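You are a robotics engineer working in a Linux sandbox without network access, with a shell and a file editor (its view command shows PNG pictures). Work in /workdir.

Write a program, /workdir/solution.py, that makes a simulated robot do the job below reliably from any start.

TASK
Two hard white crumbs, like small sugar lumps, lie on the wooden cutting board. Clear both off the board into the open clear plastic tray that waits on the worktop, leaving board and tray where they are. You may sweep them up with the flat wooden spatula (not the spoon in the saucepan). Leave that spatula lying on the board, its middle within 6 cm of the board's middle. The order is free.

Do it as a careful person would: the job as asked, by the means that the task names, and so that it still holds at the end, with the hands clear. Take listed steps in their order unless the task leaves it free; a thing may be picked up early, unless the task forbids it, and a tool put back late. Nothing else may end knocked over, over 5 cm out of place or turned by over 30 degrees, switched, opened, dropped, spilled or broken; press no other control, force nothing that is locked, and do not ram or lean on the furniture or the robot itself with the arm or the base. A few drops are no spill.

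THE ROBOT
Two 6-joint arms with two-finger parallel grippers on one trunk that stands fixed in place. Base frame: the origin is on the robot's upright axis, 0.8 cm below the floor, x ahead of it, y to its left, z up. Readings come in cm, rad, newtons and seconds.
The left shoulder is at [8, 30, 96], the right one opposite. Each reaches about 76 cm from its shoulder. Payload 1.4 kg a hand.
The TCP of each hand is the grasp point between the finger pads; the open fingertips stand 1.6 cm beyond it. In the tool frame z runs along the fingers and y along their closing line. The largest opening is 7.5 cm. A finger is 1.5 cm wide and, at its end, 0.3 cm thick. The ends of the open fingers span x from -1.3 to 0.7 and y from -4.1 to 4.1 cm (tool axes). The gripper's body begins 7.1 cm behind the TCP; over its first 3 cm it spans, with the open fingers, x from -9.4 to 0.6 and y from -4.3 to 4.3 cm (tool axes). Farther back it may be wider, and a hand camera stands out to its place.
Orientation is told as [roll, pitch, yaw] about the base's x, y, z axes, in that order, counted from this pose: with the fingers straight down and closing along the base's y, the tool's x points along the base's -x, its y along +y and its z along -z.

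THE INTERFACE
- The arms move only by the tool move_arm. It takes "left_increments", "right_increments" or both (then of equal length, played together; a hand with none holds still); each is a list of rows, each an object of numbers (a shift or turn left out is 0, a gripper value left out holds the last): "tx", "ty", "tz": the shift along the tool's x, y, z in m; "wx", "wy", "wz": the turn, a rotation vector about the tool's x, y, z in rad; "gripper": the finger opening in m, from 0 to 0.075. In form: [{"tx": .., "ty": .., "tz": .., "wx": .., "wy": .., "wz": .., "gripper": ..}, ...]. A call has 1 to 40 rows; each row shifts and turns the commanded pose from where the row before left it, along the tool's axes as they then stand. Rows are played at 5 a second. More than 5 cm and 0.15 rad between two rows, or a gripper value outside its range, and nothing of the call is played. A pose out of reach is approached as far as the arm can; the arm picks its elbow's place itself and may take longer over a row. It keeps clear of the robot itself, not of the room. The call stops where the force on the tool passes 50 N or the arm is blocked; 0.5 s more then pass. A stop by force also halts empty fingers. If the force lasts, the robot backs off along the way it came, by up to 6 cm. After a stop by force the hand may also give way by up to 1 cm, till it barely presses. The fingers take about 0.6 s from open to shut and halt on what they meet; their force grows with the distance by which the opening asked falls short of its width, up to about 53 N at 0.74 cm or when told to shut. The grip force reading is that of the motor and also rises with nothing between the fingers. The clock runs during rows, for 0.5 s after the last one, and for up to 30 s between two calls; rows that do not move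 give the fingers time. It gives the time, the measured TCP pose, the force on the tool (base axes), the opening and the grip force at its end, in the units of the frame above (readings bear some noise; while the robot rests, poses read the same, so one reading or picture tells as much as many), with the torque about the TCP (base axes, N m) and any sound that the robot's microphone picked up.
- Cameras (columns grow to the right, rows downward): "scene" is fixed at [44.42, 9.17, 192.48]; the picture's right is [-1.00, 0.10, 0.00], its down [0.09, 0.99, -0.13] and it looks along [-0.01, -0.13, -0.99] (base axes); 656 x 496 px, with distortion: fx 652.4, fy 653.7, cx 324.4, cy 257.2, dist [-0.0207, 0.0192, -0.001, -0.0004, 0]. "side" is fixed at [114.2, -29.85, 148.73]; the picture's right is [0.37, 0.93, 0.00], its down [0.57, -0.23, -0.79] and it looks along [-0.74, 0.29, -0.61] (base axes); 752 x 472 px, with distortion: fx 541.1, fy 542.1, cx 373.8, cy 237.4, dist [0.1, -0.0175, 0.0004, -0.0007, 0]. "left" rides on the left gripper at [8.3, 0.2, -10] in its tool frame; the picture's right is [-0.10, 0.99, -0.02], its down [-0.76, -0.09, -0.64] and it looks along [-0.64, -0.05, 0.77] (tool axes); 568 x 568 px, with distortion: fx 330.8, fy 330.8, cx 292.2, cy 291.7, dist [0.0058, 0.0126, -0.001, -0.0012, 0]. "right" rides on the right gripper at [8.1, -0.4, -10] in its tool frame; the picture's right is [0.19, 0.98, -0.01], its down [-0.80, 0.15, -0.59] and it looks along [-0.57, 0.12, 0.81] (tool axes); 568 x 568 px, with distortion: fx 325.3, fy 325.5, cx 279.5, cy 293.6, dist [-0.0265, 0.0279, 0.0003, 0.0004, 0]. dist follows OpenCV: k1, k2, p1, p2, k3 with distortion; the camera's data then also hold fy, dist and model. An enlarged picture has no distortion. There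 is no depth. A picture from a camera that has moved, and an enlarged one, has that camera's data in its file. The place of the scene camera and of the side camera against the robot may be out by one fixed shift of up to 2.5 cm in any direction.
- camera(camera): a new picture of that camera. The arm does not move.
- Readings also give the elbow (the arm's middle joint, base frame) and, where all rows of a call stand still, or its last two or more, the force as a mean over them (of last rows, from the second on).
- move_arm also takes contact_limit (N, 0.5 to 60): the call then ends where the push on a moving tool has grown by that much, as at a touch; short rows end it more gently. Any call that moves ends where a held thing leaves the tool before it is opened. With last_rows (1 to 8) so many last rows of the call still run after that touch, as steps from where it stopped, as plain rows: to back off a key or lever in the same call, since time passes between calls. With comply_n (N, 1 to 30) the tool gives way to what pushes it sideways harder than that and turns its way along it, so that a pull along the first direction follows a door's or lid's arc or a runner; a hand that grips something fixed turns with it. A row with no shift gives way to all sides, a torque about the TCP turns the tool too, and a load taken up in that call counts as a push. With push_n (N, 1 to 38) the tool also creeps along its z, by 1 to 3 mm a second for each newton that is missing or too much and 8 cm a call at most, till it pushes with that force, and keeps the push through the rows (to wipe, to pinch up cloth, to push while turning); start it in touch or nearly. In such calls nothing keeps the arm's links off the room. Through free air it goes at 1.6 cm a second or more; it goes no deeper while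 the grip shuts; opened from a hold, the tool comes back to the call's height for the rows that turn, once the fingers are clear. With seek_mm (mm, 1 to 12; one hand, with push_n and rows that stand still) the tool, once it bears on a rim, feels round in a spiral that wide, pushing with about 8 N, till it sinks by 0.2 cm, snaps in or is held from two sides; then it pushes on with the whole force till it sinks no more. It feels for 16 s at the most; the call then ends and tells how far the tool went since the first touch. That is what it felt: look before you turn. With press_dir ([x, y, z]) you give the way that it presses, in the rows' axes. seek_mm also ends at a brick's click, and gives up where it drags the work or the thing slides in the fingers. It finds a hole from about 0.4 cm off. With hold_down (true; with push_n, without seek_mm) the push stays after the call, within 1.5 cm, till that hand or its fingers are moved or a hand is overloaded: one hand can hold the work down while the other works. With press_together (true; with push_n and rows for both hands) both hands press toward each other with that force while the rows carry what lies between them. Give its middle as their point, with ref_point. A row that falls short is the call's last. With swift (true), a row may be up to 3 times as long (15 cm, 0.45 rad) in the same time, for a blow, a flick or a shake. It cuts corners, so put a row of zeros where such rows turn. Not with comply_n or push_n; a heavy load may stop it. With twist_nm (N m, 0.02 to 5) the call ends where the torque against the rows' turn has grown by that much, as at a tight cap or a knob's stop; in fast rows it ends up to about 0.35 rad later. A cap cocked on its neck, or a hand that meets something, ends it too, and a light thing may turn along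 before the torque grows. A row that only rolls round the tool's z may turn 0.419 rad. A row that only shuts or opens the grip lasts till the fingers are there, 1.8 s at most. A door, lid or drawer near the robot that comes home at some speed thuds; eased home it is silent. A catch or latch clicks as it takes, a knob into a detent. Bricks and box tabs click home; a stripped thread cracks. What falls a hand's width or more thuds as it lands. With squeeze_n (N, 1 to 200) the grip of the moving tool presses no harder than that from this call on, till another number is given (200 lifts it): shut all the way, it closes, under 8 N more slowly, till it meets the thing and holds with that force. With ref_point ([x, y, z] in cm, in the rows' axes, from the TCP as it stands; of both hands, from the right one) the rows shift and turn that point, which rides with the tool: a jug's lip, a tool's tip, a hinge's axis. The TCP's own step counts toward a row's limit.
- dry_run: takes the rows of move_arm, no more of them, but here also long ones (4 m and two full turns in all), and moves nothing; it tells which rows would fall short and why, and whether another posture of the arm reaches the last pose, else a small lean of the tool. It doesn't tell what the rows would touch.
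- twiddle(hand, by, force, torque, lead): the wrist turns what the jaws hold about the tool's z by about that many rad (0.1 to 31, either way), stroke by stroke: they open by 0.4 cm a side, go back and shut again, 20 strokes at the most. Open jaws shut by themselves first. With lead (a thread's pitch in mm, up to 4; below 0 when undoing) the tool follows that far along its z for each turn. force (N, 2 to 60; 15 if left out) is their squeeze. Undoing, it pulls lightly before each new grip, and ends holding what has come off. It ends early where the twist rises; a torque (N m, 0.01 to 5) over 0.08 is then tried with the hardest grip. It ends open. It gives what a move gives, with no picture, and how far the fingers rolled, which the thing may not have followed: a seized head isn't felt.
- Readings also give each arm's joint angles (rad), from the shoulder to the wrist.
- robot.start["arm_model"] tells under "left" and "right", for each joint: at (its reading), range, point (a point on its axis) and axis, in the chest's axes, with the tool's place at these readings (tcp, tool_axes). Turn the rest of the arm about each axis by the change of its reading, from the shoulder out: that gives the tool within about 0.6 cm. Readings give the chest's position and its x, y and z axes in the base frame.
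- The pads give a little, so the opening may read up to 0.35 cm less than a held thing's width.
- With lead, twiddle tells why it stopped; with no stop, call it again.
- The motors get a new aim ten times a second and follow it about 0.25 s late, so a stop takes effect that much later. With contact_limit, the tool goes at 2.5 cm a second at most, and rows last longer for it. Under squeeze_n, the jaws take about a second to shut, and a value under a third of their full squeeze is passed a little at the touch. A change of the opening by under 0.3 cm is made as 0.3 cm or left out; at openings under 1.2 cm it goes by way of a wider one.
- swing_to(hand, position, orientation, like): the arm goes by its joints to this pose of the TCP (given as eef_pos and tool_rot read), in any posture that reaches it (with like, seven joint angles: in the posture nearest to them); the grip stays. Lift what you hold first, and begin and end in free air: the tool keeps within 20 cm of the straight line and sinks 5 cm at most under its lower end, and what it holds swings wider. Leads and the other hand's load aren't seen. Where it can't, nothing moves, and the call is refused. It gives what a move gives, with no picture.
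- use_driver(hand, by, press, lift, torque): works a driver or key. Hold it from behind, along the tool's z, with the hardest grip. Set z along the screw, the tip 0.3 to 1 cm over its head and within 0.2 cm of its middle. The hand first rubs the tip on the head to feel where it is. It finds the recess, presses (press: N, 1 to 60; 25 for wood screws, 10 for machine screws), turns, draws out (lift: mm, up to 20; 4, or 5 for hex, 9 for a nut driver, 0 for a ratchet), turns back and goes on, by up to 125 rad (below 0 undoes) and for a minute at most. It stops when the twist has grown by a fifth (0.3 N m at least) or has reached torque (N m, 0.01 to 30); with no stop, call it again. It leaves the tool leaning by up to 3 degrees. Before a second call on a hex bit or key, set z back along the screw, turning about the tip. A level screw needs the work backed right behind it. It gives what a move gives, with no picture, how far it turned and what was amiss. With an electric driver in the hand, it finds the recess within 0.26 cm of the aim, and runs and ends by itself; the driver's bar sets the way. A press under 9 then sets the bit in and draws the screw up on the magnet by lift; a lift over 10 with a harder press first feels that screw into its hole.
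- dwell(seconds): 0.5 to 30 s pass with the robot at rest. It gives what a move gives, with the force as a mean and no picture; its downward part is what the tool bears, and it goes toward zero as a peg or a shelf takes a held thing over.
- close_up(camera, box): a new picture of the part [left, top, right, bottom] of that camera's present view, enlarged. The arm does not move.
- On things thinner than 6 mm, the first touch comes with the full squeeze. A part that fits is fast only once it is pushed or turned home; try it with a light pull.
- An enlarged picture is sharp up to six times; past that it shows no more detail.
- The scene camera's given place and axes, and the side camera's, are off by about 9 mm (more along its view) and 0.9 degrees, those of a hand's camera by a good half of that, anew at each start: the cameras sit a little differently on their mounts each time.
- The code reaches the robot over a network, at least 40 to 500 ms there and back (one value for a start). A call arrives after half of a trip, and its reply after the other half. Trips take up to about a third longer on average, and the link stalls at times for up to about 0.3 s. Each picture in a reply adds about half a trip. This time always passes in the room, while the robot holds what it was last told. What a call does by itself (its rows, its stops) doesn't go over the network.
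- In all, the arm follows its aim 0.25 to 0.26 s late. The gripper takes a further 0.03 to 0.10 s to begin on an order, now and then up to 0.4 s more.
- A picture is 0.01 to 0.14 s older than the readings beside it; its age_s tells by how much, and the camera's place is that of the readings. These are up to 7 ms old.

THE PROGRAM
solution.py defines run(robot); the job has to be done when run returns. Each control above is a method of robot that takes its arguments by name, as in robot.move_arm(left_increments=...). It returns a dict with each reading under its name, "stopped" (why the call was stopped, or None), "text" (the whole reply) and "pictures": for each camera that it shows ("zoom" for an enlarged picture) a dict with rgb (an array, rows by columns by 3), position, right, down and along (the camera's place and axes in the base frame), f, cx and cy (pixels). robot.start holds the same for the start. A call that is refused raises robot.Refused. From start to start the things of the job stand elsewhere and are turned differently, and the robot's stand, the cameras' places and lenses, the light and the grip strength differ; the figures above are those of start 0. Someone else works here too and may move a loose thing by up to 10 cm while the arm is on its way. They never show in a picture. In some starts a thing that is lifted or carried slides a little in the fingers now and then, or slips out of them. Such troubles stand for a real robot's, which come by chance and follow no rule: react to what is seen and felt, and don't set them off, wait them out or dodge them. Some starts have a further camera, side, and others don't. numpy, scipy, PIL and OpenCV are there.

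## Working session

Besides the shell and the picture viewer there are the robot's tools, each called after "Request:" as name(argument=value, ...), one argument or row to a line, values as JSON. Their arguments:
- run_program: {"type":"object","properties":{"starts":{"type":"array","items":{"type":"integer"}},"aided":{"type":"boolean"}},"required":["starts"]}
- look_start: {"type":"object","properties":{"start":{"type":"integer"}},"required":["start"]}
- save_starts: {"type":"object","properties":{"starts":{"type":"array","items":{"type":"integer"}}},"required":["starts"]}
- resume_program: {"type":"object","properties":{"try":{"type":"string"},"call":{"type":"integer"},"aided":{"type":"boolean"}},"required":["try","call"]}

Start 0 reads:
time_s: 0.0
left_eef_pos: [30.62, 29.77, 88.64]
left_tool_rot: [-0.007, -0.003, -0.011]
left_force: [-0.5, 1.2, -0.2]
left_moment: [-0.01, 0.02, 0.03]
left_finger_gap: 7.5
left_gripper_force: 0.0
left_joint angles: [0.005, 0.134, 0.0, 2.061, 0.941, 1.564, -0.005]
left_elbow: [11.61, 30.0, 122.2]
right_eef_pos: [30.28, -29.79, 88.52]
right_tool_rot: [0.009, 0.009, 0.009]
right_force: [-0.3, -0.6, 0.8]
right_moment: [-0.02, 0.01, 0.03]
right_finger_gap: 7.5
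right_gripper_force: 0.1
right_joint angles: [0.003, 0.136, 0.0, 2.068, 0.946, 1.562, -0.005]
right_elbow: [11.6, -30.0, 122.19]
chest position: [0.0, 0.02, 95.99]
chest axes: [[1.0, 0.0, 0.0], [0.0, 1.0, 0.0], [0.0, 0.0, 1.0]]
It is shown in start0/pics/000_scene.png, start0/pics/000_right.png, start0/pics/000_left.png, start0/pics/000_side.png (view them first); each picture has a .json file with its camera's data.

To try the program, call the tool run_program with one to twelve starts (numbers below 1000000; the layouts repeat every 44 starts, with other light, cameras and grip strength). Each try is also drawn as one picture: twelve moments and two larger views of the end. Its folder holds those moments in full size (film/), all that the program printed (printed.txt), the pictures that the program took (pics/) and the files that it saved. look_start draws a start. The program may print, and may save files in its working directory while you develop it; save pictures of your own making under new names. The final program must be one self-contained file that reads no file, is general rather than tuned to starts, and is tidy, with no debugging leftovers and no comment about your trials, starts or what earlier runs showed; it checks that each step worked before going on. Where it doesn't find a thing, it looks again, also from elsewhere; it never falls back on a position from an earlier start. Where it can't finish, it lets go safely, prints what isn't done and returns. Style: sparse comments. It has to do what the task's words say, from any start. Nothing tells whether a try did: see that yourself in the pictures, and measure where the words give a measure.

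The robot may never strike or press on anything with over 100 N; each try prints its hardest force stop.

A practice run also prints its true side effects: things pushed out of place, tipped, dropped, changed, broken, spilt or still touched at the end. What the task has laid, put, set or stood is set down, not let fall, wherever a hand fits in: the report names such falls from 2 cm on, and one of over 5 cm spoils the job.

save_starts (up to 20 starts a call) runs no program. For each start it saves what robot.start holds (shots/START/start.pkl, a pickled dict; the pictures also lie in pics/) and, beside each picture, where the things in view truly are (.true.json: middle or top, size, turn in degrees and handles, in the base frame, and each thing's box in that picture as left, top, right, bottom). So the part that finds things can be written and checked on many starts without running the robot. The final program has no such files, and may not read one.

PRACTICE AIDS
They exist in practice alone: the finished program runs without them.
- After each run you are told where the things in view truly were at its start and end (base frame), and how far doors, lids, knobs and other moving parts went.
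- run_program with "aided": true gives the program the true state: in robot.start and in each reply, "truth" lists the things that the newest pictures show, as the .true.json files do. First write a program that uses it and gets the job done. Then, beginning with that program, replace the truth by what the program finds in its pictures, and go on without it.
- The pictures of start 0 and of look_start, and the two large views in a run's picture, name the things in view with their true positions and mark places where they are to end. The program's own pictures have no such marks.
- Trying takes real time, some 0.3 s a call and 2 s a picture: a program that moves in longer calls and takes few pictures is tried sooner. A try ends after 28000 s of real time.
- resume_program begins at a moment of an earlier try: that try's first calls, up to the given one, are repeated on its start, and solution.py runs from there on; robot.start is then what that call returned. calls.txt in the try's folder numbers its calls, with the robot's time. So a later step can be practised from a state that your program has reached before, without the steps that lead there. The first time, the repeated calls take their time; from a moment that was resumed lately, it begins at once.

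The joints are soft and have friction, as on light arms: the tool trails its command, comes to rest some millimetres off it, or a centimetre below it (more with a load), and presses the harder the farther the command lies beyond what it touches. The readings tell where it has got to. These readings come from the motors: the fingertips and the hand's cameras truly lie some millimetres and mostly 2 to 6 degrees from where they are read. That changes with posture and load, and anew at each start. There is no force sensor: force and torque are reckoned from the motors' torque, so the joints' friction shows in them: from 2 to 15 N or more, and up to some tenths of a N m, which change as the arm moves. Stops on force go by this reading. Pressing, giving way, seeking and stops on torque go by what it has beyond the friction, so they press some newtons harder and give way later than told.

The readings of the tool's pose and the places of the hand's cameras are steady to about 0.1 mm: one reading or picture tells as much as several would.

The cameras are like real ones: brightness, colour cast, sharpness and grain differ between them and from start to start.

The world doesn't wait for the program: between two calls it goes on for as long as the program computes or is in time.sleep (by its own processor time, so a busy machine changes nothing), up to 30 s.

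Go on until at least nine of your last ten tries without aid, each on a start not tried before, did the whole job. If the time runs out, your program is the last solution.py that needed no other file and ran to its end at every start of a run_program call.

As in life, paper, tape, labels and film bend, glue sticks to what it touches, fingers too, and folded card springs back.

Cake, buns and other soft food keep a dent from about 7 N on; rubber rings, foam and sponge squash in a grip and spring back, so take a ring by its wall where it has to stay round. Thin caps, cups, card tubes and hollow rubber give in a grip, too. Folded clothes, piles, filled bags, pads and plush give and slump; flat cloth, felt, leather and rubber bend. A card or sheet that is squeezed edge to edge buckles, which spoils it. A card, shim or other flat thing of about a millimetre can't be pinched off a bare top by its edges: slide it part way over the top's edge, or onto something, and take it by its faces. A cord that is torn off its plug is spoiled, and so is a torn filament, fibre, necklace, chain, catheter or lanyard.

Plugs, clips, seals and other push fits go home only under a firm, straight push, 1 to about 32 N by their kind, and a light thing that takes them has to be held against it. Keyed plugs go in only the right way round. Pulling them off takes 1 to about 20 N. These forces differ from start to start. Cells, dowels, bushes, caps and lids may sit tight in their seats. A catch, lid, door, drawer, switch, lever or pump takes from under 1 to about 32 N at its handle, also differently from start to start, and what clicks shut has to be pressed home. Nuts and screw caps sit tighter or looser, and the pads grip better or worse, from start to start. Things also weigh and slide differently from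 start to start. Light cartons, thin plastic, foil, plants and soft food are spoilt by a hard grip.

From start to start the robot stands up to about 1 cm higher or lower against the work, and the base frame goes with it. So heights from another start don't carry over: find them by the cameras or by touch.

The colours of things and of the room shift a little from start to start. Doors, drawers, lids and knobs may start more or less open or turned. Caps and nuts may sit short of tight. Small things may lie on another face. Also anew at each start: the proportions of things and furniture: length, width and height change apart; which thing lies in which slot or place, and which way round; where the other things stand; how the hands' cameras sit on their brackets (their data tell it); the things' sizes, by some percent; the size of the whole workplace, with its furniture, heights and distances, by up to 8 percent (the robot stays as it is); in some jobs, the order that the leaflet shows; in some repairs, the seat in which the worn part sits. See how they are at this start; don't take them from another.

```bash
cd /workdir; ls -laR . | head -60; cat start0/pics/*.json; nproc; free -g
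```

```text
.:
total 16
drwxr-xr-x  4 agent agent 4096 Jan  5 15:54 .
drwxr-xr-x 22 root  root  4096 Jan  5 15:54 ..
drwxr-xr-x  2 agent agent 4096 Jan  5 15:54 pics
drwxr-xr-x  3 agent agent 4096 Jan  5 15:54 start0

./pics:
total 8
drwxr-xr-x 2 agent agent 4096 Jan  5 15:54 .
drwxr-xr-x 4 agent agent 4096 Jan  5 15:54 ..

./start0:
total 12
drwxr-xr-x 3 agent agent 4096 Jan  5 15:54 .
drwxr-xr-x 4 agent agent 4096 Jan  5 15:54 ..
drwxr-xr-x 2 agent agent 4096 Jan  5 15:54 pics

./start0/pics:
total 1580
drwxr-xr-x 2 agent agent   4096 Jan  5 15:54 .
drwxr-xr-x 3 agent agent   4096 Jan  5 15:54 ..
-rw-r--r-- 1 agent agent    272 Jan  1  1970 000_left.json
-rw-r--r-- 1 agent agent 329652 Jan  1  1970 000_left.png
-rw-r--r-- 1 agent agent    271 Jan  1  1970 000_right.json
-rw-r--r-- 1 agent agent 345853 Jan  1  1970 000_right.png
-rw-r--r-- 1 agent agent    273 Jan  1  1970 000_scene.json
-rw-r--r-- 1 agent agent 441247 Jan  1  1970 000_scene.png
-rw-r--r-- 1 agent agent    272 Jan  1  1970 000_side.json
-rw-r--r-- 1 agent agent 469152 Jan  1  1970 000_side.png
{"position": [22.26, 30.05, 98.61], "right": [0.1087, 0.994, 0.0127], "down": [0.7576, -0.0911, 0.6463], "along": [0.6435, -0.0606, -0.763], "f": 330.8, "cx": 292.2, "cy": 291.7, "fy": 330.8, "dist": [0.0058, 0.0126, -0.001, -0.0012, 0], "model": "radial", "age_s": 0.031}{"position": [22.32, -30.3, 98.46], "right": [-0.2018, 0.9793, 0.02], "down": [0.7989, 0.1528, 0.5817], "along": [0.5665, 0.1334, -0.8132], "f": 325.3, "cx": 279.5, "cy": 293.6, "fy": 325.5, "dist": [-0.0265, 0.0279, 0.0003, 0.0004, 0], "model": "radial", "age_s": 0.042}{"position": [44.42, 9.17, 192.48], "right": [-0.9955, 0.095, 0.0], "down": [0.0942, 0.9864, -0.1344], "along": [-0.0128, -0.1338, -0.9909], "f": 652.4, "cx": 324.4, "cy": 257.2,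 "fy": 653.7, "dist": [-0.0207, 0.0192, -0.001, -0.0004, 0], "model": "radial", "age_s": 0.095}{"position": [114.2, -29.85, 148.73], "right": [0.3707, 0.9288, 0.0], "down": [0.5674, -0.2265, -0.7917], "along": [-0.7353, 0.2935, -0.6109], "f": 541.1, "cx": 373.8, "cy": 237.4, "fy": 542.1, "dist": [0.1, -0.0175, 0.0004, -0.0007, 0], "model": "radial", "age_s": 0.108}2
               total        used        free      shared  buff/cache   available
Mem:               3           0           3           0           0           3
Swap:              0           0           0
```

View /workdir/start0/pics/000_scene.png

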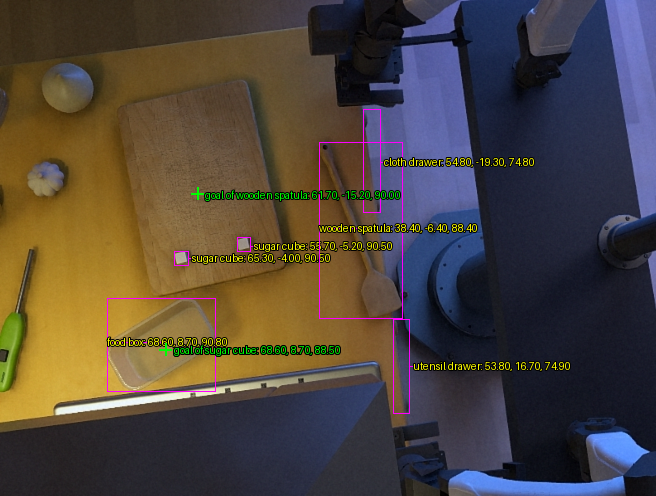

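View /workdir/start0/pics/000_side.png

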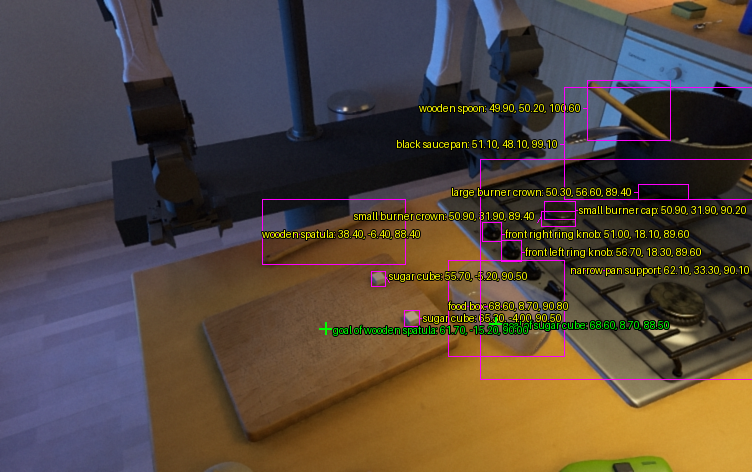

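View /workdir/start0/pics/000_left.png

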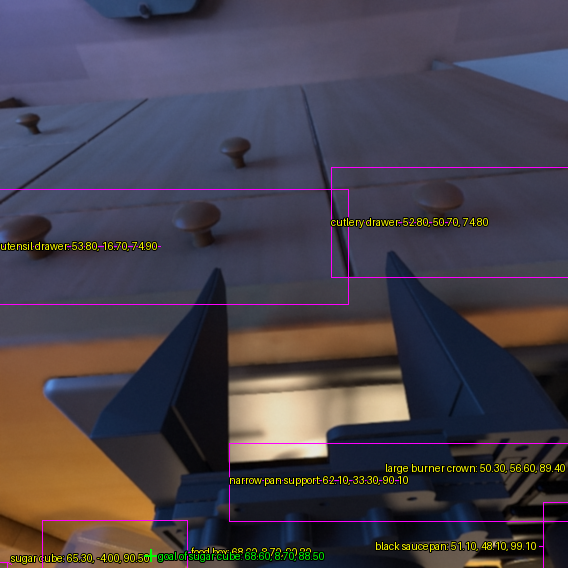

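View /workdir/start0/pics/000_right.png

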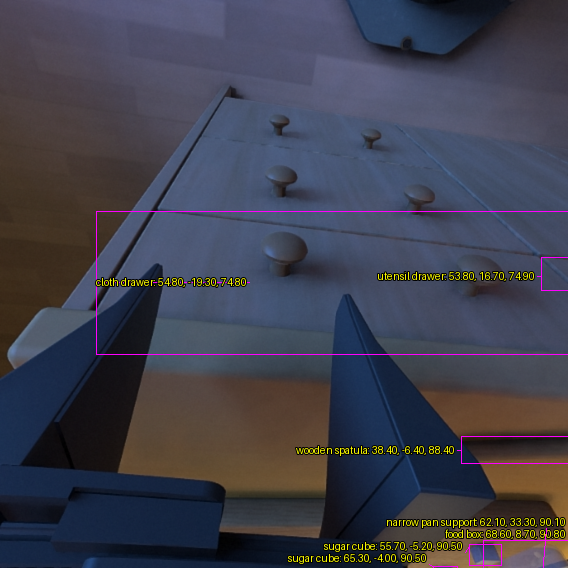

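Request:
save_starts(
  starts=[0,1,2,3,4,5,6,7,8,9,10,11,12,13,14,15,16,17,18,19],
)

```text
shots/0: start.pkl, pics/000_scene.true.json, pics/000_right.true.json, pics/000_left.true.json, pics/000_side.true.json
shots/1: start.pkl, pics/000_scene.true.json, pics/000_right.true.json, pics/000_left.true.json, pics/000_side.true.json
shots/2: start.pkl, pics/000_scene.true.json, pics/000_right.true.json, pics/000_left.true.json, pics/000_side.true.json
shots/3: start.pkl, pics/000_scene.true.json, pics/000_right.true.json, pics/000_left.true.json, pics/000_side.true.json
shots/4: start.pkl, pics/000_scene.true.json, pics/000_right.true.json, pics/000_left.true.json, pics/000_side.true.json
shots/5: start.pkl, pics/000_scene.true.json, pics/000_right.true.json, pics/000_left.true.json, pics/000_side.true.json
shots/6: start.pkl, pics/000_scene.true.json, pics/000_right.true.json, pics/000_left.true.json, pics/000_side.true.json
shots/7: start.pkl, pics/000_scene.true.json, pics/000_right.true.json, pics/000_left.true.json, pics/000_side.true.json
shots/8: start.pkl, pics/000_scene.true.json, pics/000_right.true.json, pics/000_left.true.json, pics/000_side.true.json
shots/9: start.pkl, pics/000_scene.true.json, pics/000_right.true.json, pics/000_left.true.json, pics/000_side.true.json
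shots/10: start.pkl, pics/000_scene.true.json, pics/000_right.true.json, pics/000_left.true.json, pics/000_side.true.json
shots/11: start.pkl, pics/000_scene.true.json, pics/000_right.true.json, pics/000_left.true.json, pics/000_side.true.json
shots/12: start.pkl, pics/000_scene.true.json, pics/000_right.true.json, pics/000_left.true.json, pics/000_side.true.json
shots/13: start.pkl, pics/000_scene.true.json, pics/000_right.true.json, pics/000_left.true.json, pics/000_side.true.json
shots/14: start.pkl, pics/000_scene.true.json, pics/000_right.true.json, pics/000_left.true.json, pics/000_side.true.json
shots/15: start.pkl, pics/000_scene.true.json, pics/000_right.true.json, pics/000_left.true.json, pics/000_side.true.json
shots/16: start.pkl, pics/000_scene.true.json, pics/000_right.true.json, pics/000_left.true.json, pics/000_side.true.json
shots/17: start.pkl, pics/000_scene.true.json, pics/000_right.true.json, pics/000_left.true.json, pics/000_side.true.json
shots/18: start.pkl, pics/000_scene.true.json, pics/000_right.true.json, pics/000_left.true.json, pics/000_side.true.json
shots/19: start.pkl, pics/000_scene.true.json, pics/000_right.true.json, pics/000_left.true.json, pics/000_side.true.json
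```

```bash
cd /workdir; ls -R shots/0; cat shots/0/pics/000_scene.true.json; echo; cat shots/0/pics/000_side.true.json; python3 -c "
import pickle
s=pickle.load(open('shots/0/start.pkl','rb'))
for k,v in s.items():
    if k=='pictures':
        for c,p in v.items(): print(c,{a:(b if a!='rgb' else b.shape) for a,b in p.items()})
    else: print(k,repr(v))
"; python3 -V; pip list 2>/dev/null
```

```text
shots/0:
pics
start.pkl

shots/0/pics:
000_left.json
000_left.png
000_left.true.json
000_right.json
000_right.png
000_right.true.json
000_scene.json
000_scene.png
000_scene.true.json
000_side.json
000_side.png
000_side.true.json
{"time_s": 0.0, "things": [{"name": "sugar cube", "centre": [65.3, -4.0, 90.5], "size": [1.6, 1.6, 1.1], "yaw": -83.0, "tilt": 0, "foot_top_z": [90.0, 91.1], "box": [174, 251, 188, 265]}, {"name": "food box", "centre": [68.6, 8.7, 90.8], "size": [15.4, 8.6, 5.9], "yaw": -154.0, "tilt": 0, "foot_top_z": [87.8, 93.8], "box": [107, 298, 215, 391]}, {"name": "sugar cube", "centre": [55.7, -5.2, 90.5], "size": [1.6, 1.6, 1.1], "yaw": -83.0, "tilt": 0, "foot_top_z": [90.0, 91.1], "box": [237, 237, 250, 251]}, {"name": "wooden spatula", "centre": [38.4, -6.4, 88.4], "size": [28.7, 5.5, 1.1], "yaw": 104.0, "tilt": 2, "foot_top_z": [87.7, 89.0], "handles": [[39.9, -12.1, 88.4]], "box": [319, 142, 402, 318]}, {"name": "board", "top": [61.7, -15.2, 90.0], "size": [28.5, 19.1], "yaw": -83.0}, {"name": "small burner crown", "centre": [50.9, 31.9, 89.4], "size": [5.6, 5.6, 1.3], "yaw": -88.0, "tilt": 0, "foot_top_z": [88.7, 90.0]}, {"name": "small burner cap", "centre": [50.9, 31.9, 90.2], "size": [5.2, 5.2, 0.7], "yaw": -88.0, "tilt": 0, "foot_top_z": [89.8, 90.5]}, {"name": "front right ring knob", "centre": [51.0, 18.1, 89.6], "handles": [[51.0, 18.1, 90.5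]], "moves": "turns", "axis": [0.0, 0.0, 1.0], "pivot": [51.0, 18.1, 88.6], "now": 0.0, "shut_open": [0.0, 160.0]}, {"name": "front left ring knob", "centre": [56.7, 18.3, 89.6], "handles": [[56.7, 18.3, 90.5]], "moves": "turns", "axis": [0.0, 0.0, 1.0], "pivot": [56.7, 18.3, 88.6], "now": 0.0, "shut_open": [0.0, 160.0]}, {"name": "cloth drawer", "centre": [54.8, -19.3, 74.8], "handles": [[33.7, -12.0, 77.2], [34.2, -27.5, 77.2]], "moves": "slides", "axis": [-1.0, -0.03, 0.0], "now": -0.0, "shut_open": [0.0, 36.7], "box": [363, 109, 380, 212]}, {"name": "utensil drawer", "centre": [53.8, 16.7, 74.9], "handles": [[32.7, 22.4, 77.2], [33.1, 9.6, 77.2]], "moves": "slides", "axis": [-1.0, -0.03, 0.0], "now": 0.0, "shut_open": [0.0, 36.7], "box": [393, 319, 409, 413]}, {"name": "wooden spoon", "centre": [49.9, 50.2, 100.6], "size": [30.4, 4.9, 1.4], "yaw": 53.0, "tilt": 32, "foot_top_z": [91.9, 109.4], "handles": [[45.2, 43.8, 105.7]]}, {"name": "narrow pan support", "centre": [62.1, 33.3, 90.1], "size": [22.4, 46.7, 4.1], "yaw": -88.0, "tilt": 0, "foot_top_z": [88.1, 92.1]}, {"name": "black saucepan", "centre": [51.1, 48.1, 99.1], "size": [40.3, 22.5, 14.2], "yaw": -84.0, "tilt": 0, "foot_top_z": [92.0, 106.2], "handles": [[52.3, 35.7, 105.4]]}, {"name": "large burner crown", "centre": [50.3, 56.6, 89.4], "size": [9.9, 9.9, 1.3], "yaw": -88.0, "tilt": 0, "foot_top_z": [88.7, 90.0]}, {"name": "cutlery drawer", "centre": [52.8, 50.7, 74.8], "handles": [[31.5, 63.0, 77.2], [32.2, 39.8, 77.2]], "moves": "slides", "axis": [-1.0, -0.03, 0.0], "now": 0.0, "shut_open": [0.0, 36.7]}]}
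{"time_s": 0.0, "things": [{"name": "sugar cube", "centre": [65.3, -4.0, 90.5], "size": [1.6, 1.6, 1.1], "yaw": -83.0, "tilt": 0, "foot_top_z": [90.0, 91.1], "box": [404, 310, 419, 326]}, {"name": "food box", "centre": [68.6, 8.7, 90.8], "size": [15.4, 8.6, 5.9], "yaw": -154.0, "tilt": 0, "foot_top_z": [87.8, 93.8], "box": [448, 260, 564, 356]}, {"name": "sugar cube", "centre": [55.7, -5.2, 90.5], "size": [1.6, 1.6, 1.1], "yaw": -83.0, "tilt": 0, "foot_top_z": [90.0, 91.1], "box": [371, 271, 385, 286]}, {"name": "wooden spatula", "centre": [38.4, -6.4, 88.4], "size": [28.7, 5.5, 1.1], "yaw": 104.0, "tilt": 2, "foot_top_z": [87.7, 89.0], "handles": [[39.9, -12.1, 88.4]], "box": [262, 199, 405, 264]}, {"name": "board", "top": [61.7, -15.2, 90.0], "size": [28.5, 19.1], "yaw": -83.0}, {"name": "small burner crown", "centre": [50.9, 31.9, 89.4], "size": [5.6, 5.6, 1.3], "yaw": -88.0, "tilt": 0, "foot_top_z": [88.7, 90.0], "box": [541, 211, 575, 226]}, {"name": "small burner cap", "centre": [50.9, 31.9, 90.2], "size": [5.2, 5.2, 0.7], "yaw": -88.0, "tilt": 0, "foot_top_z": [89.8, 90.5], "box": [544, 201, 575, 219]}, {"name": "front right ring knob", "centre": [51.0, 18.1, 89.6], "handles": [[51.0, 18.1, 90.5]], "moves": "turns", "axis": [0.0, 0.0, 1.0], "pivot": [51.0, 18.1, 88.6], "now": 0.0, "shut_open": [0.0, 160.0], "box": [482, 222, 501, 241]}, {"name": "front left ring knob", "centre": [56.7, 18.3, 89.6], "handles": [[56.7, 18.3, 90.5]], "moves": "turns", "axis": [0.0, 0.0, 1.0], "pivot": [56.7, 18.3, 88.6], "now": 0.0, "shut_open": [0.0, 160.0], "box": [501, 240, 521, 261]}, {"name": "cloth drawer", "centre": [54.8, -19.3, 74.8], "handles": [[33.7, -12.0, 77.2], [34.2, -27.5, 77.2]], "moves": "slides", "axis": [-1.0, -0.03, 0.0], "now": -0.0, "shut_open": [0.0, 36.7]},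 {"name": "utensil drawer", "centre": [53.8, 16.7, 74.9], "handles": [[32.7, 22.4, 77.2], [33.1, 9.6, 77.2]], "moves": "slides", "axis": [-1.0, -0.03, 0.0], "now": 0.0, "shut_open": [0.0, 36.7]}, {"name": "wooden spoon", "centre": [49.9, 50.2, 100.6], "size": [30.4, 4.9, 1.4], "yaw": 53.0, "tilt": 32, "foot_top_z": [91.9, 109.4], "handles": [[45.2, 43.8, 105.7]], "box": [587, 80, 670, 140]}, {"name": "narrow pan support", "centre": [62.1, 33.3, 90.1], "size": [22.4, 46.7, 4.1], "yaw": -88.0, "tilt": 0, "foot_top_z": [88.1, 92.1], "box": [480, 159, 764, 379]}, {"name": "black saucepan", "centre": [51.1, 48.1, 99.1], "size": [40.3, 22.5, 14.2], "yaw": -84.0, "tilt": 0, "foot_top_z": [92.0, 106.2], "handles": [[52.3, 35.7, 105.4]], "box": [564, 87, 764, 199]}, {"name": "large burner crown", "centre": [50.3, 56.6, 89.4], "size": [9.9, 9.9, 1.3], "yaw": -88.0, "tilt": 0, "foot_top_z": [88.7, 90.0], "box": [638, 184, 688, 199]}, {"name": "cutlery drawer", "centre": [52.8, 50.7, 74.8], "handles": [[31.5, 63.0, 77.2], [32.2, 39.8, 77.2]], "moves": "slides", "axis": [-1.0, -0.03, 0.0], "now": 0.0, "shut_open": [0.0, 36.7]}]}stopped None
text 'time_s: 0.0\nleft_eef_pos: [30.62, 29.77, 88.64]\nleft_tool_rot: [-0.007, -0.003, -0.011]\nleft_force: [-0.5, 1.2, -0.2]\nleft_moment: [-0.01, 0.02, 0.03]\nleft_finger_gap: 7.5\nleft_gripper_force: 0.0\nleft_joint angles: [0.005, 0.134, 0.0, 2.061, 0.941, 1.564, -0.005]\nleft_elbow: [11.61, 30.0, 122.2]\nright_eef_pos: [30.28, -29.79, 88.52]\nright_tool_rot: [0.009, 0.009, 0.009]\nright_force: [-0.3, -0.6, 0.8]\nright_moment: [-0.02, 0.01, 0.03]\nright_finger_gap: 7.5\nright_gripper_force: 0.1\nright_joint angles: [0.003, 0.136, 0.0, 2.068, 0.946, 1.562, -0.005]\nright_elbow: [11.6, -30.0, 122.19]\nchest position: [0.0, 0.02, 95.99]\nchest axes: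 [[1.0, 0.0, 0.0], [0.0, 1.0, 0.0], [0.0, 0.0, 1.0]]'
time_s 0.0
left_eef_pos [30.62, 29.77, 88.64]
left_tool_rot [-0.007, -0.003, -0.011]
left_force [-0.5, 1.2, -0.2]
left_moment [-0.01, 0.02, 0.03]
left_finger_gap 7.5
left_gripper_force 0.0
left_joint angles [0.005, 0.134, 0.0, 2.061, 0.941, 1.564, -0.005]
left_elbow [11.61, 30.0, 122.2]
right_eef_pos [30.28, -29.79, 88.52]
right_tool_rot [0.009, 0.009, 0.009]
right_force [-0.3, -0.6, 0.8]
right_moment [-0.02, 0.01, 0.03]
right_finger_gap 7.5
right_gripper_force 0.1
right_joint angles [0.003, 0.136, 0.0, 2.068, 0.946, 1.562, -0.005]
right_elbow [11.6, -30.0, 122.19]
chest position [0.0, 0.02, 95.99]
chest axes [[1.0, 0.0, 0.0], [0.0, 1.0, 0.0], [0.0, 0.0, 1.0]]
scene {'position': array([ 44.42,   9.17, 192.48]), 'right': array([-0.9955,  0.095 ,  0.    ]), 'down': array([ 0.0942,  0.9864, -0.1344]), 'along': array([-0.0128, -0.1338, -0.9909]), 'f': 652.4, 'cx': 324.4, 'cy': 257.2, 'fy': 653.7, 'dist': array([-0.0207,  0.0192, -0.001 , -0.0004,  0.    ]), 'model': 'radial', 'age_s': 0.095, 'rgb': (496, 656, 3)}
right {'position': array([ 22.32, -30.3 ,  98.46]), 'right': array([-0.2018,  0.9793,  0.02  ]), 'down': array([0.7989, 0.1528, 0.5817]), 'along': array([ 0.5665,  0.1334, -0.8132]), 'f': 325.3, 'cx': 279.5, 'cy': 293.6, 'fy': 325.5, 'dist': array([-0.0265,  0.0279,  0.0003,  0.0004,  0.    ]), 'model': 'radial', 'age_s': 0.042, 'rgb': (568, 568, 3)}
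left {'position': array([22.26, 30.05, 98.61]), 'right': array([0.1087, 0.994 , 0.0127]), 'down': array([ 0.7576, -0.0911,  0.6463]), 'along': array([ 0.6435, -0.0606, -0.763 ]), 'f': 330.8, 'cx': 292.2, 'cy': 291.7, 'fy': 330.8, 'dist': array([ 0.0058,  0.0126, -0.001 , -0.0012,  0.    ]), 'model': 'radial', 'age_s': 0.031, 'rgb': (568, 568, 3)}
side {'position': array([114.2 , -29.85, 148.73]), 'right': array([0.3707, 0.9288, 0.    ]), 'down': array([ 0.5674, -0.2265, -0.7917]), 'along': array([-0.7353,  0.2935, -0.6109]), 'f': 541.1, 'cx': 373.8, 'cy': 237.4, 'fy': 542.1, 'dist': array([ 0.1   , -0.0175,  0.0004, -0.0007,  0.    ]), 'model': 'radial', 'age_s': 0.108, 'rgb': (472, 752, 3)}
arm_model {'left': {'at': [0.00524, 0.13509, 0.0, 2.06176, 0.94126, 1.56347, -0.00436], 'range': [[-2.58309, 3.01942], [-1.53589, 2.05949], [0.0, 0.0], [0.03491, 3.05433], [-1.53589, 1.53589], [0.03491, 3.10669], [-2.05949, 2.05949]], 'point': [[6.0, 30.0, -4.09], [8.0, 29.99, 0.0], [8.0, 29.99, 0.0], [11.56, 29.97, 26.16], [34.92, 29.85, 16.66], [38.9, 29.83, 9.28], [34.96, 29.82, 5.73]], 'axis': [[0.0, 0.0, -1.0], [0.0052, 1.0, 0.0], [0.0, 0.0, 0.0], [0.0052, 1.0, 0.0], [0.0052, 1.0, 0.0], [1.0, -0.0052, 0.0035], [-0.0034, 0.0073, 1.0]], 'slides': [False, False, False, False, False, False, False], 'tcp': [30.61, 29.77, -7.38], 'tool_axes': [[-1.0, 0.0096, -0.0035], [0.0096, 0.9999, -0.0072], [0.0034, -0.0073, -1.0]]}, 'right': {'at': [0.00419, 0.13596, 0.0, 2.06769, 0.94632, 1.56207, -0.00524], 'range': [[-2.58309, 3.01942], [-1.53589, 2.05949], [0.0, 0.0], [0.03491, 3.05433], [-1.53589, 1.53589], [0.03491, 3.10669], [-2.05949, 2.05949]], 'point': [[6.0, -30.0, -4.09], [8.0, -29.99, 0.0], [8.0, -29.99, 0.0], [11.58, -29.97, 26.16], [34.88, -29.88, 16.5], [38.77, -29.87, 9.07], [34.79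, -29.85, 5.57]], 'axis': [[0.0, 0.0, 1.0], [-0.0041, 1.0, 0.0], [0.0, 0.0, 0.0], [-0.0041, 1.0, 0.0], [-0.0041, 1.0, 0.0], [-1.0, -0.0041, 0.0085], [-0.0086, 0.0086, -0.9999]], 'slides': [False, False, False, False, False, False, False], 'tcp': [30.28, -29.78, -7.49], 'tool_axes': [[-0.9999, -0.0093, 0.0085], [-0.0092, 0.9999, 0.0087], [-0.0086, 0.0086, -0.9999]]}}
Python 3.13.15
```

```bash
cd /workdir; mkdir -p dev; cat > dev/mont.py <<'E'
import sys,pickle,numpy as np,cv2
cam=sys.argv[1]; out=sys.argv[2]; ids=[int(a) for a in sys.argv[3:]]
ims=[]
for i in ids:
    s=pickle.load(open(f'/workdir/shots/{i}/start.pkl','rb'))
    if cam not in s['pictures']: continue
    im=s['pictures'][cam]['rgb'][:,:,::-1].copy()
    p=s['pictures'][cam]
    print(i,im.shape,p['position'],p['along'],p['f'],list(s['pictures']))
    im=cv2.resize(im,(656,int(656*im.shape[0]/im.shape[1])))
    c=np.zeros((500,656,3),np.uint8); c[:min(500,im.shape[0])]=im[:500]
    cv2.putText(c,str(i),(5,25),0,0.8,(0,255,0),2); ims.append(c)
while len(ims)%3: ims.append(ims[0]*0)
cv2.imwrite(out,np.vstack([np.hstack(ims[i:i+3]) for i in range(0,len(ims),3)]))
E
python3 dev/mont.py scene dev/m1.png 0 1 2 3 4 5 6 7 8;python3 dev/mont.py scene dev/m2.png 9 10 11 12 13 14 15 16 17
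```

```text
0 (496, 656, 3) [ 44.42   9.17 192.48] [-0.0128 -0.1338 -0.9909] 652.4 ['scene', 'right', 'left', 'side']
1 (496, 656, 3) [101.87  40.6  150.82] [-0.6099 -0.5372 -0.5825] 678.9 ['scene', 'right', 'left', 'side']
2 (496, 656, 3) [124.71  29.89 163.19] [-0.7608 -0.106  -0.6403] 654.6 ['scene', 'right', 'left', 'side']
3 (496, 656, 3) [-50.16 113.86 138.4 ] [ 0.7669 -0.5505 -0.33  ] 658.9 ['scene', 'right', 'left', 'side']
4 (496, 656, 3) [105.05  -7.41 174.48] [-0.606  -0.1177 -0.7867] 632.9 ['scene', 'right', 'left', 'side']
5 (496, 656, 3) [ 53.03   9.22 206.43] [-0.0475 -0.1886 -0.9809] 658.9 ['scene', 'right', 'left', 'side']
6 (496, 656, 3) [ 56.95  13.49 184.12] [-0.0647 -0.1431 -0.9876] 678.9 ['scene', 'right', 'left', 'side']
7 (496, 656, 3) [110.42 -31.48 145.51] [-0.7207  0.2705 -0.6383] 559.0 ['scene', 'right', 'left', 'side']
8 (496, 656, 3) [113.15  25.71 129.52] [-0.8289 -0.4494 -0.3331] 610.3 ['scene', 'right', 'left', 'side']
9 (496, 656, 3) [115.58 -65.04 140.19] [-0.6642  0.6527 -0.3645] 612.0 ['scene', 'right', 'left', 'side']
10 (496, 656, 3) [126.87   7.05 122.64] [-0.9489 -0.1723 -0.2645] 595.8 ['scene', 'right', 'left', 'side']
11 (496, 656, 3) [101.8  -11.56 162.82] [-0.6847 -0.0835 -0.724 ] 652.4 ['scene', 'right', 'left', 'side']
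12 (496, 656, 3) [117.23 -19.47 152.94] [-0.7819 -0.0121 -0.6233] 680.5 ['scene', 'right', 'left', 'side']
13 (496, 656, 3) [ -39.54 -115.59  131.76] [ 0.7801  0.5801 -0.2343] 614.9 ['scene', 'right', 'left', 'side']
14 (496, 656, 3) [112.41   0.37 143.49] [-0.8106 -0.0594 -0.5826] 663.6 ['scene', 'right', 'left', 'side']
15 (496, 656, 3) [121.08  23.08 118.31] [-0.9337 -0.2967 -0.2003] 578.8 ['scene', 'right', 'left', 'side']
16 (496, 656, 3) [ 96.12  42.16 162.13] [-0.466  -0.3882 -0.7951] 617.7 ['scene', 'right', 'left', 'side']
17 (496, 656, 3) [  6.2  128.73 145.36] [ 0.3052 -0.8417 -0.4454] 565.5 ['scene', 'right', 'left', 'side']
```

View /workdir/dev/m1.png

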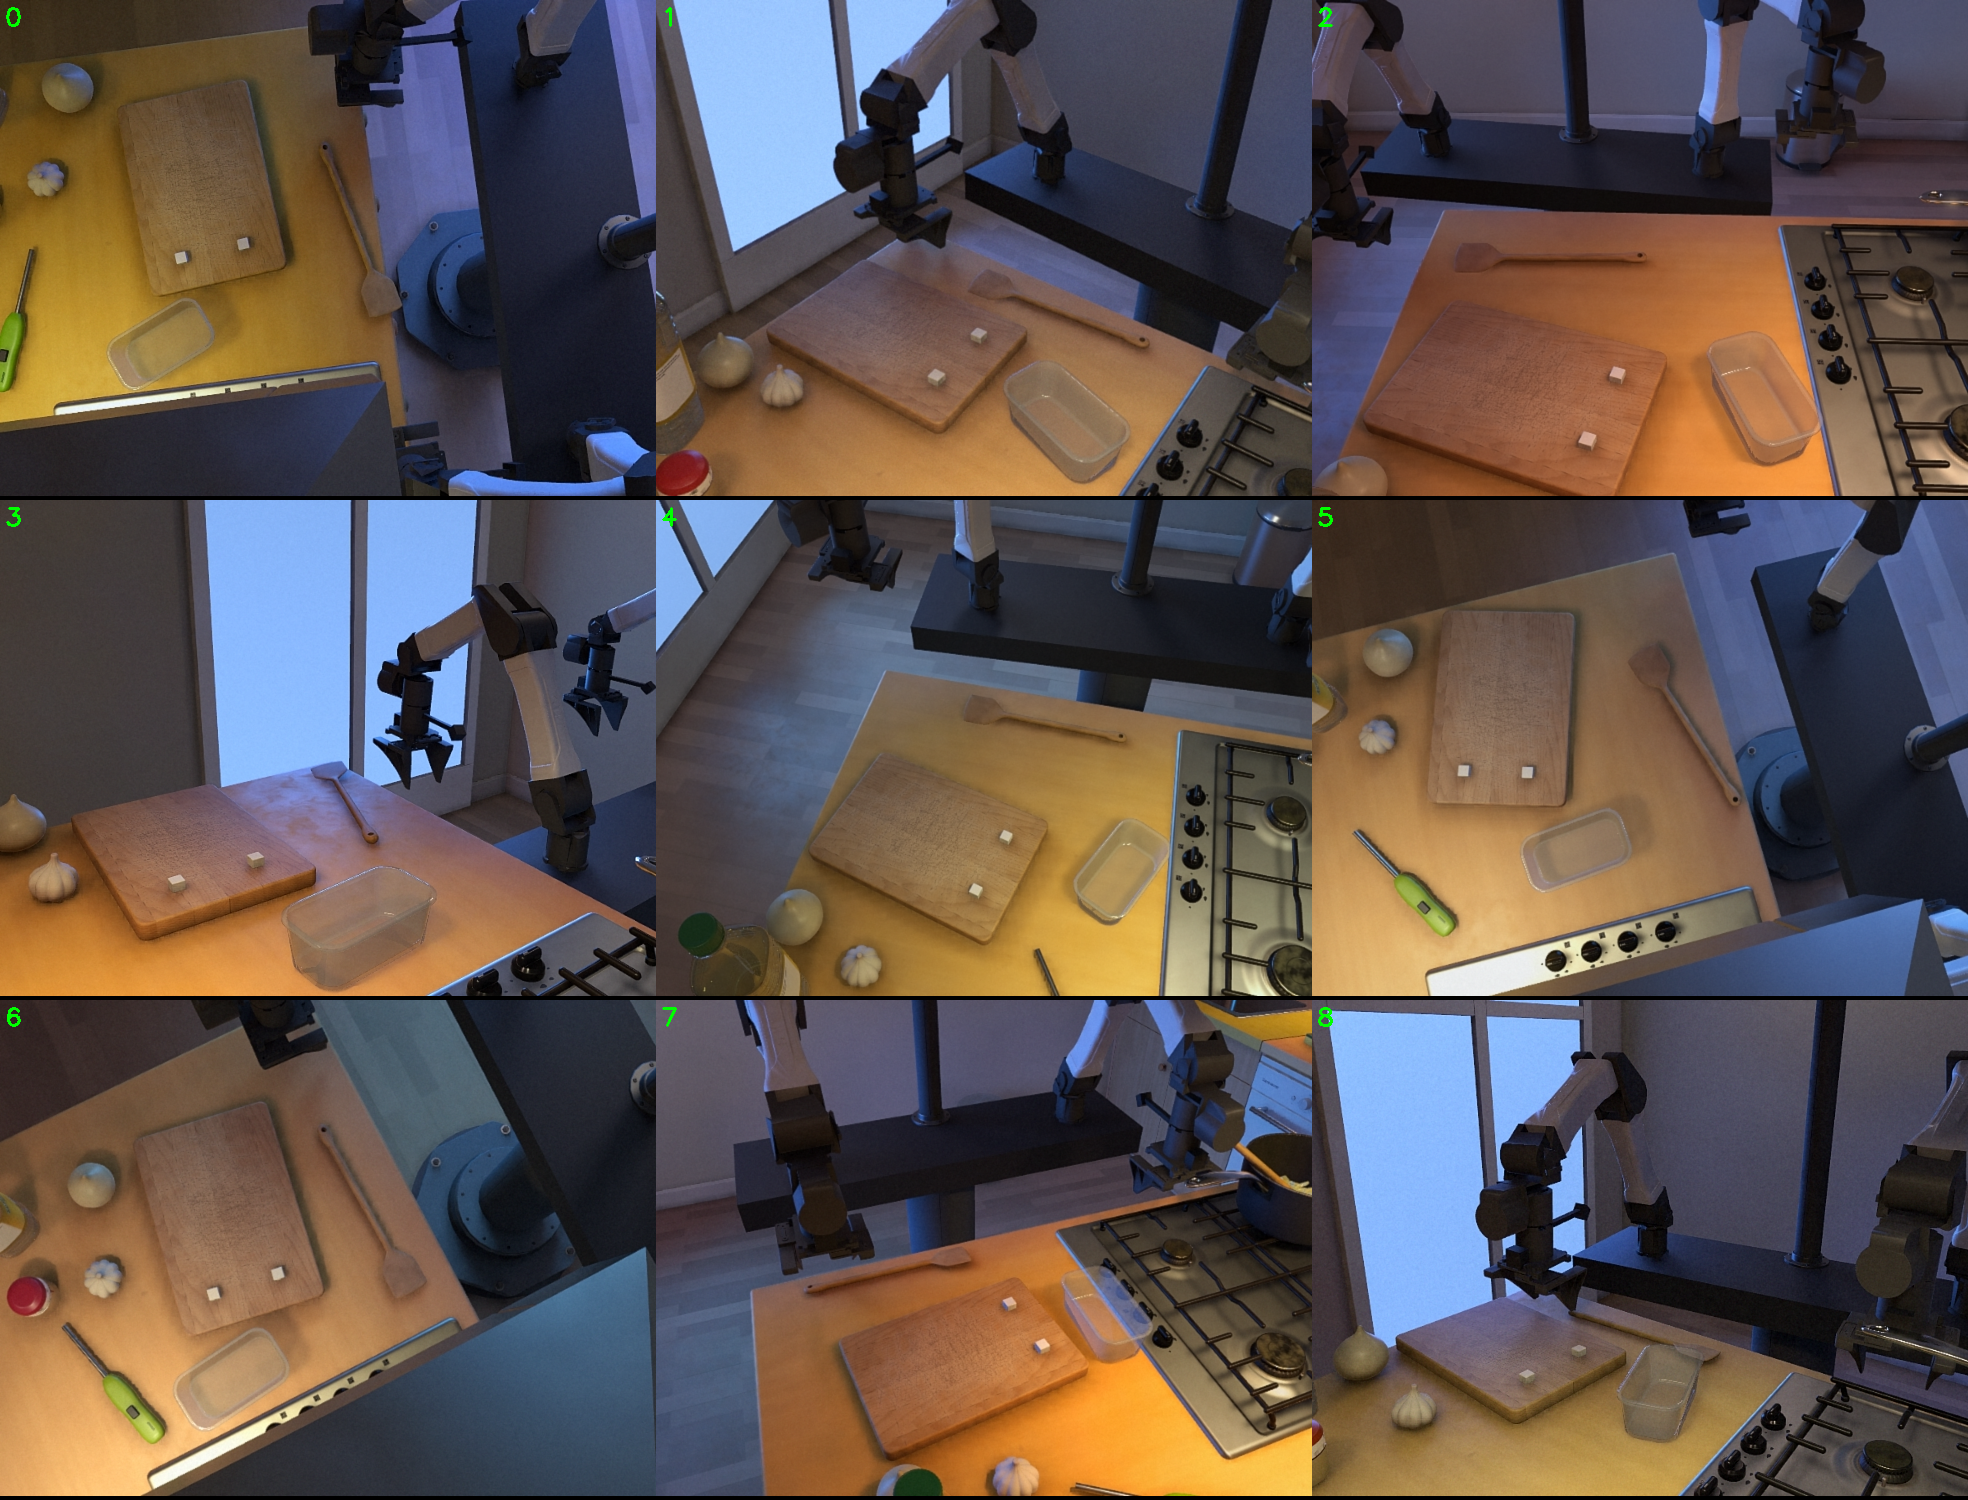

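View /workdir/dev/m2.png

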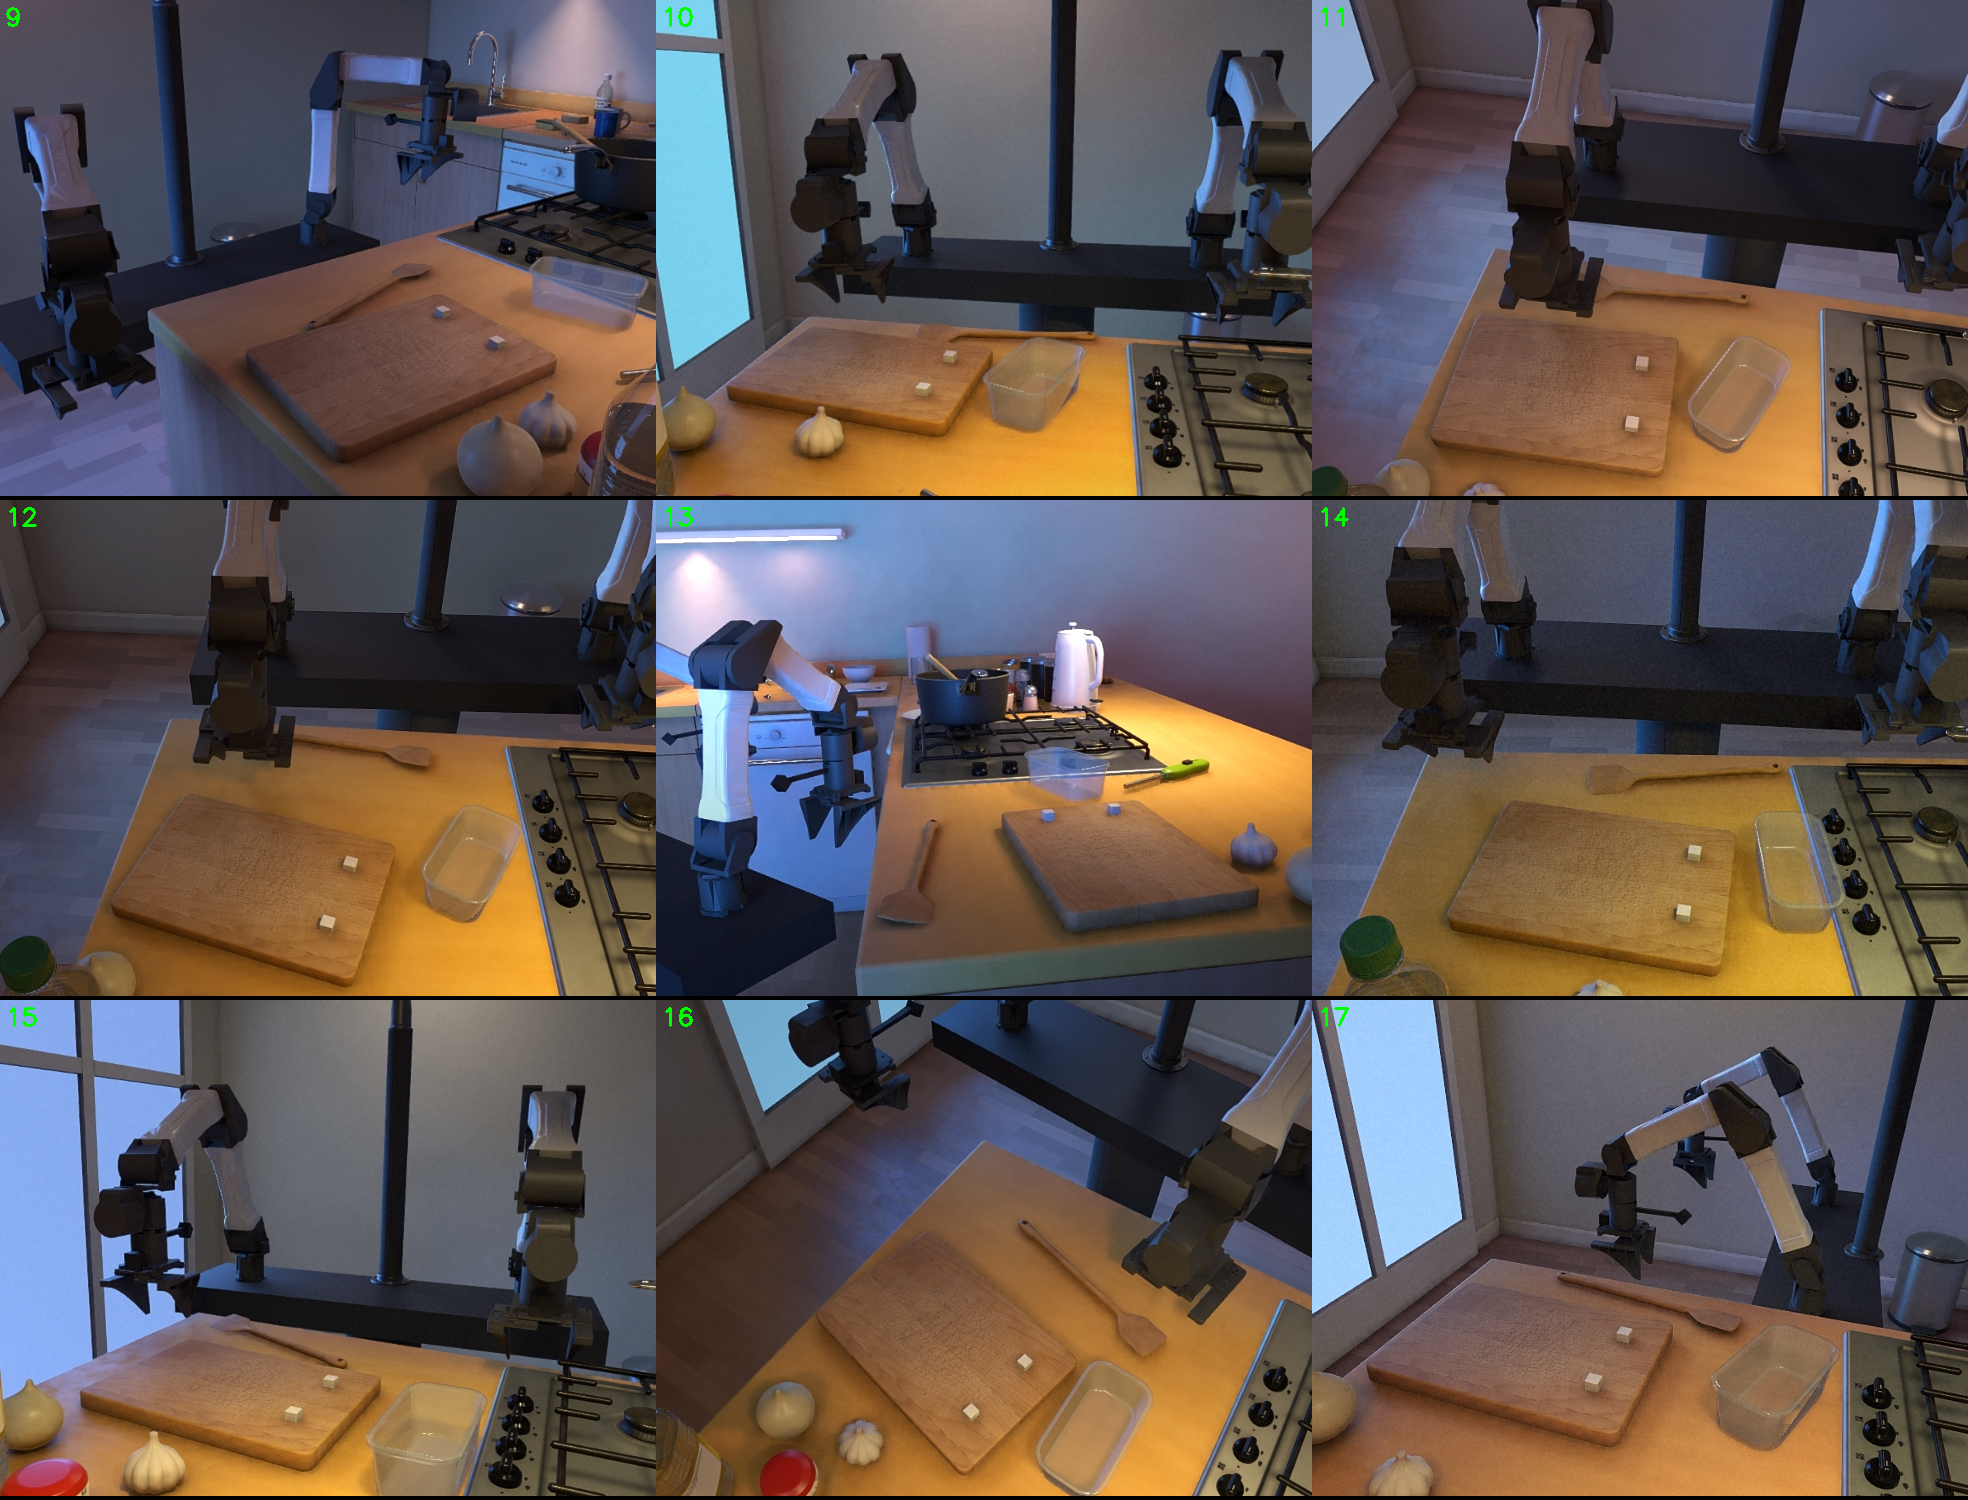

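Request:
save_starts(
  starts=[20,21,22,23,24,25,26,27,28,29,30,31,32,33,34,35,36,37,38,39],
)

```text
shots/20: start.pkl, pics/000_scene.true.json, pics/000_right.true.json, pics/000_left.true.json, pics/000_side.true.json
shots/21: start.pkl, pics/000_scene.true.json, pics/000_right.true.json, pics/000_left.true.json, pics/000_side.true.json
shots/22: start.pkl, pics/000_scene.true.json, pics/000_right.true.json, pics/000_left.true.json, pics/000_side.true.json
shots/23: start.pkl, pics/000_scene.true.json, pics/000_right.true.json, pics/000_left.true.json, pics/000_side.true.json
shots/24: start.pkl, pics/000_scene.true.json, pics/000_right.true.json, pics/000_left.true.json, pics/000_side.true.json
shots/25: start.pkl, pics/000_scene.true.json, pics/000_right.true.json, pics/000_left.true.json, pics/000_side.true.json
shots/26: start.pkl, pics/000_scene.true.json, pics/000_right.true.json, pics/000_left.true.json, pics/000_side.true.json
shots/27: start.pkl, pics/000_scene.true.json, pics/000_right.true.json, pics/000_left.true.json, pics/000_side.true.json
shots/28: start.pkl, pics/000_scene.true.json, pics/000_right.true.json, pics/000_left.true.json, pics/000_side.true.json
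shots/29: start.pkl, pics/000_scene.true.json, pics/000_right.true.json, pics/000_left.true.json, pics/000_side.true.json
shots/30: start.pkl, pics/000_scene.true.json, pics/000_right.true.json, pics/000_left.true.json, pics/000_side.true.json
shots/31: start.pkl, pics/000_scene.true.json, pics/000_right.true.json, pics/000_left.true.json, pics/000_side.true.json
shots/32: start.pkl, pics/000_scene.true.json, pics/000_right.true.json, pics/000_left.true.json, pics/000_side.true.json
shots/33: start.pkl, pics/000_scene.true.json, pics/000_right.true.json, pics/000_left.true.json, pics/000_side.true.json
shots/34: start.pkl, pics/000_scene.true.json, pics/000_right.true.json, pics/000_left.true.json, pics/000_side.true.json
shots/35: start.pkl, pics/000_scene.true.json, pics/000_right.true.json, pics/000_left.true.json, pics/000_side.true.json
shots/36: start.pkl, pics/000_scene.true.json, pics/000_right.true.json, pics/000_left.true.json, pics/000_side.true.json
shots/37: start.pkl, pics/000_scene.true.json, pics/000_right.true.json, pics/000_left.true.json, pics/000_side.true.json
shots/38: start.pkl, pics/000_scene.true.json, pics/000_right.true.json, pics/000_left.true.json, pics/000_side.true.json
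shots/39: start.pkl, pics/000_scene.true.json, pics/000_right.true.json, pics/000_left.true.json, pics/000_side.true.json
```

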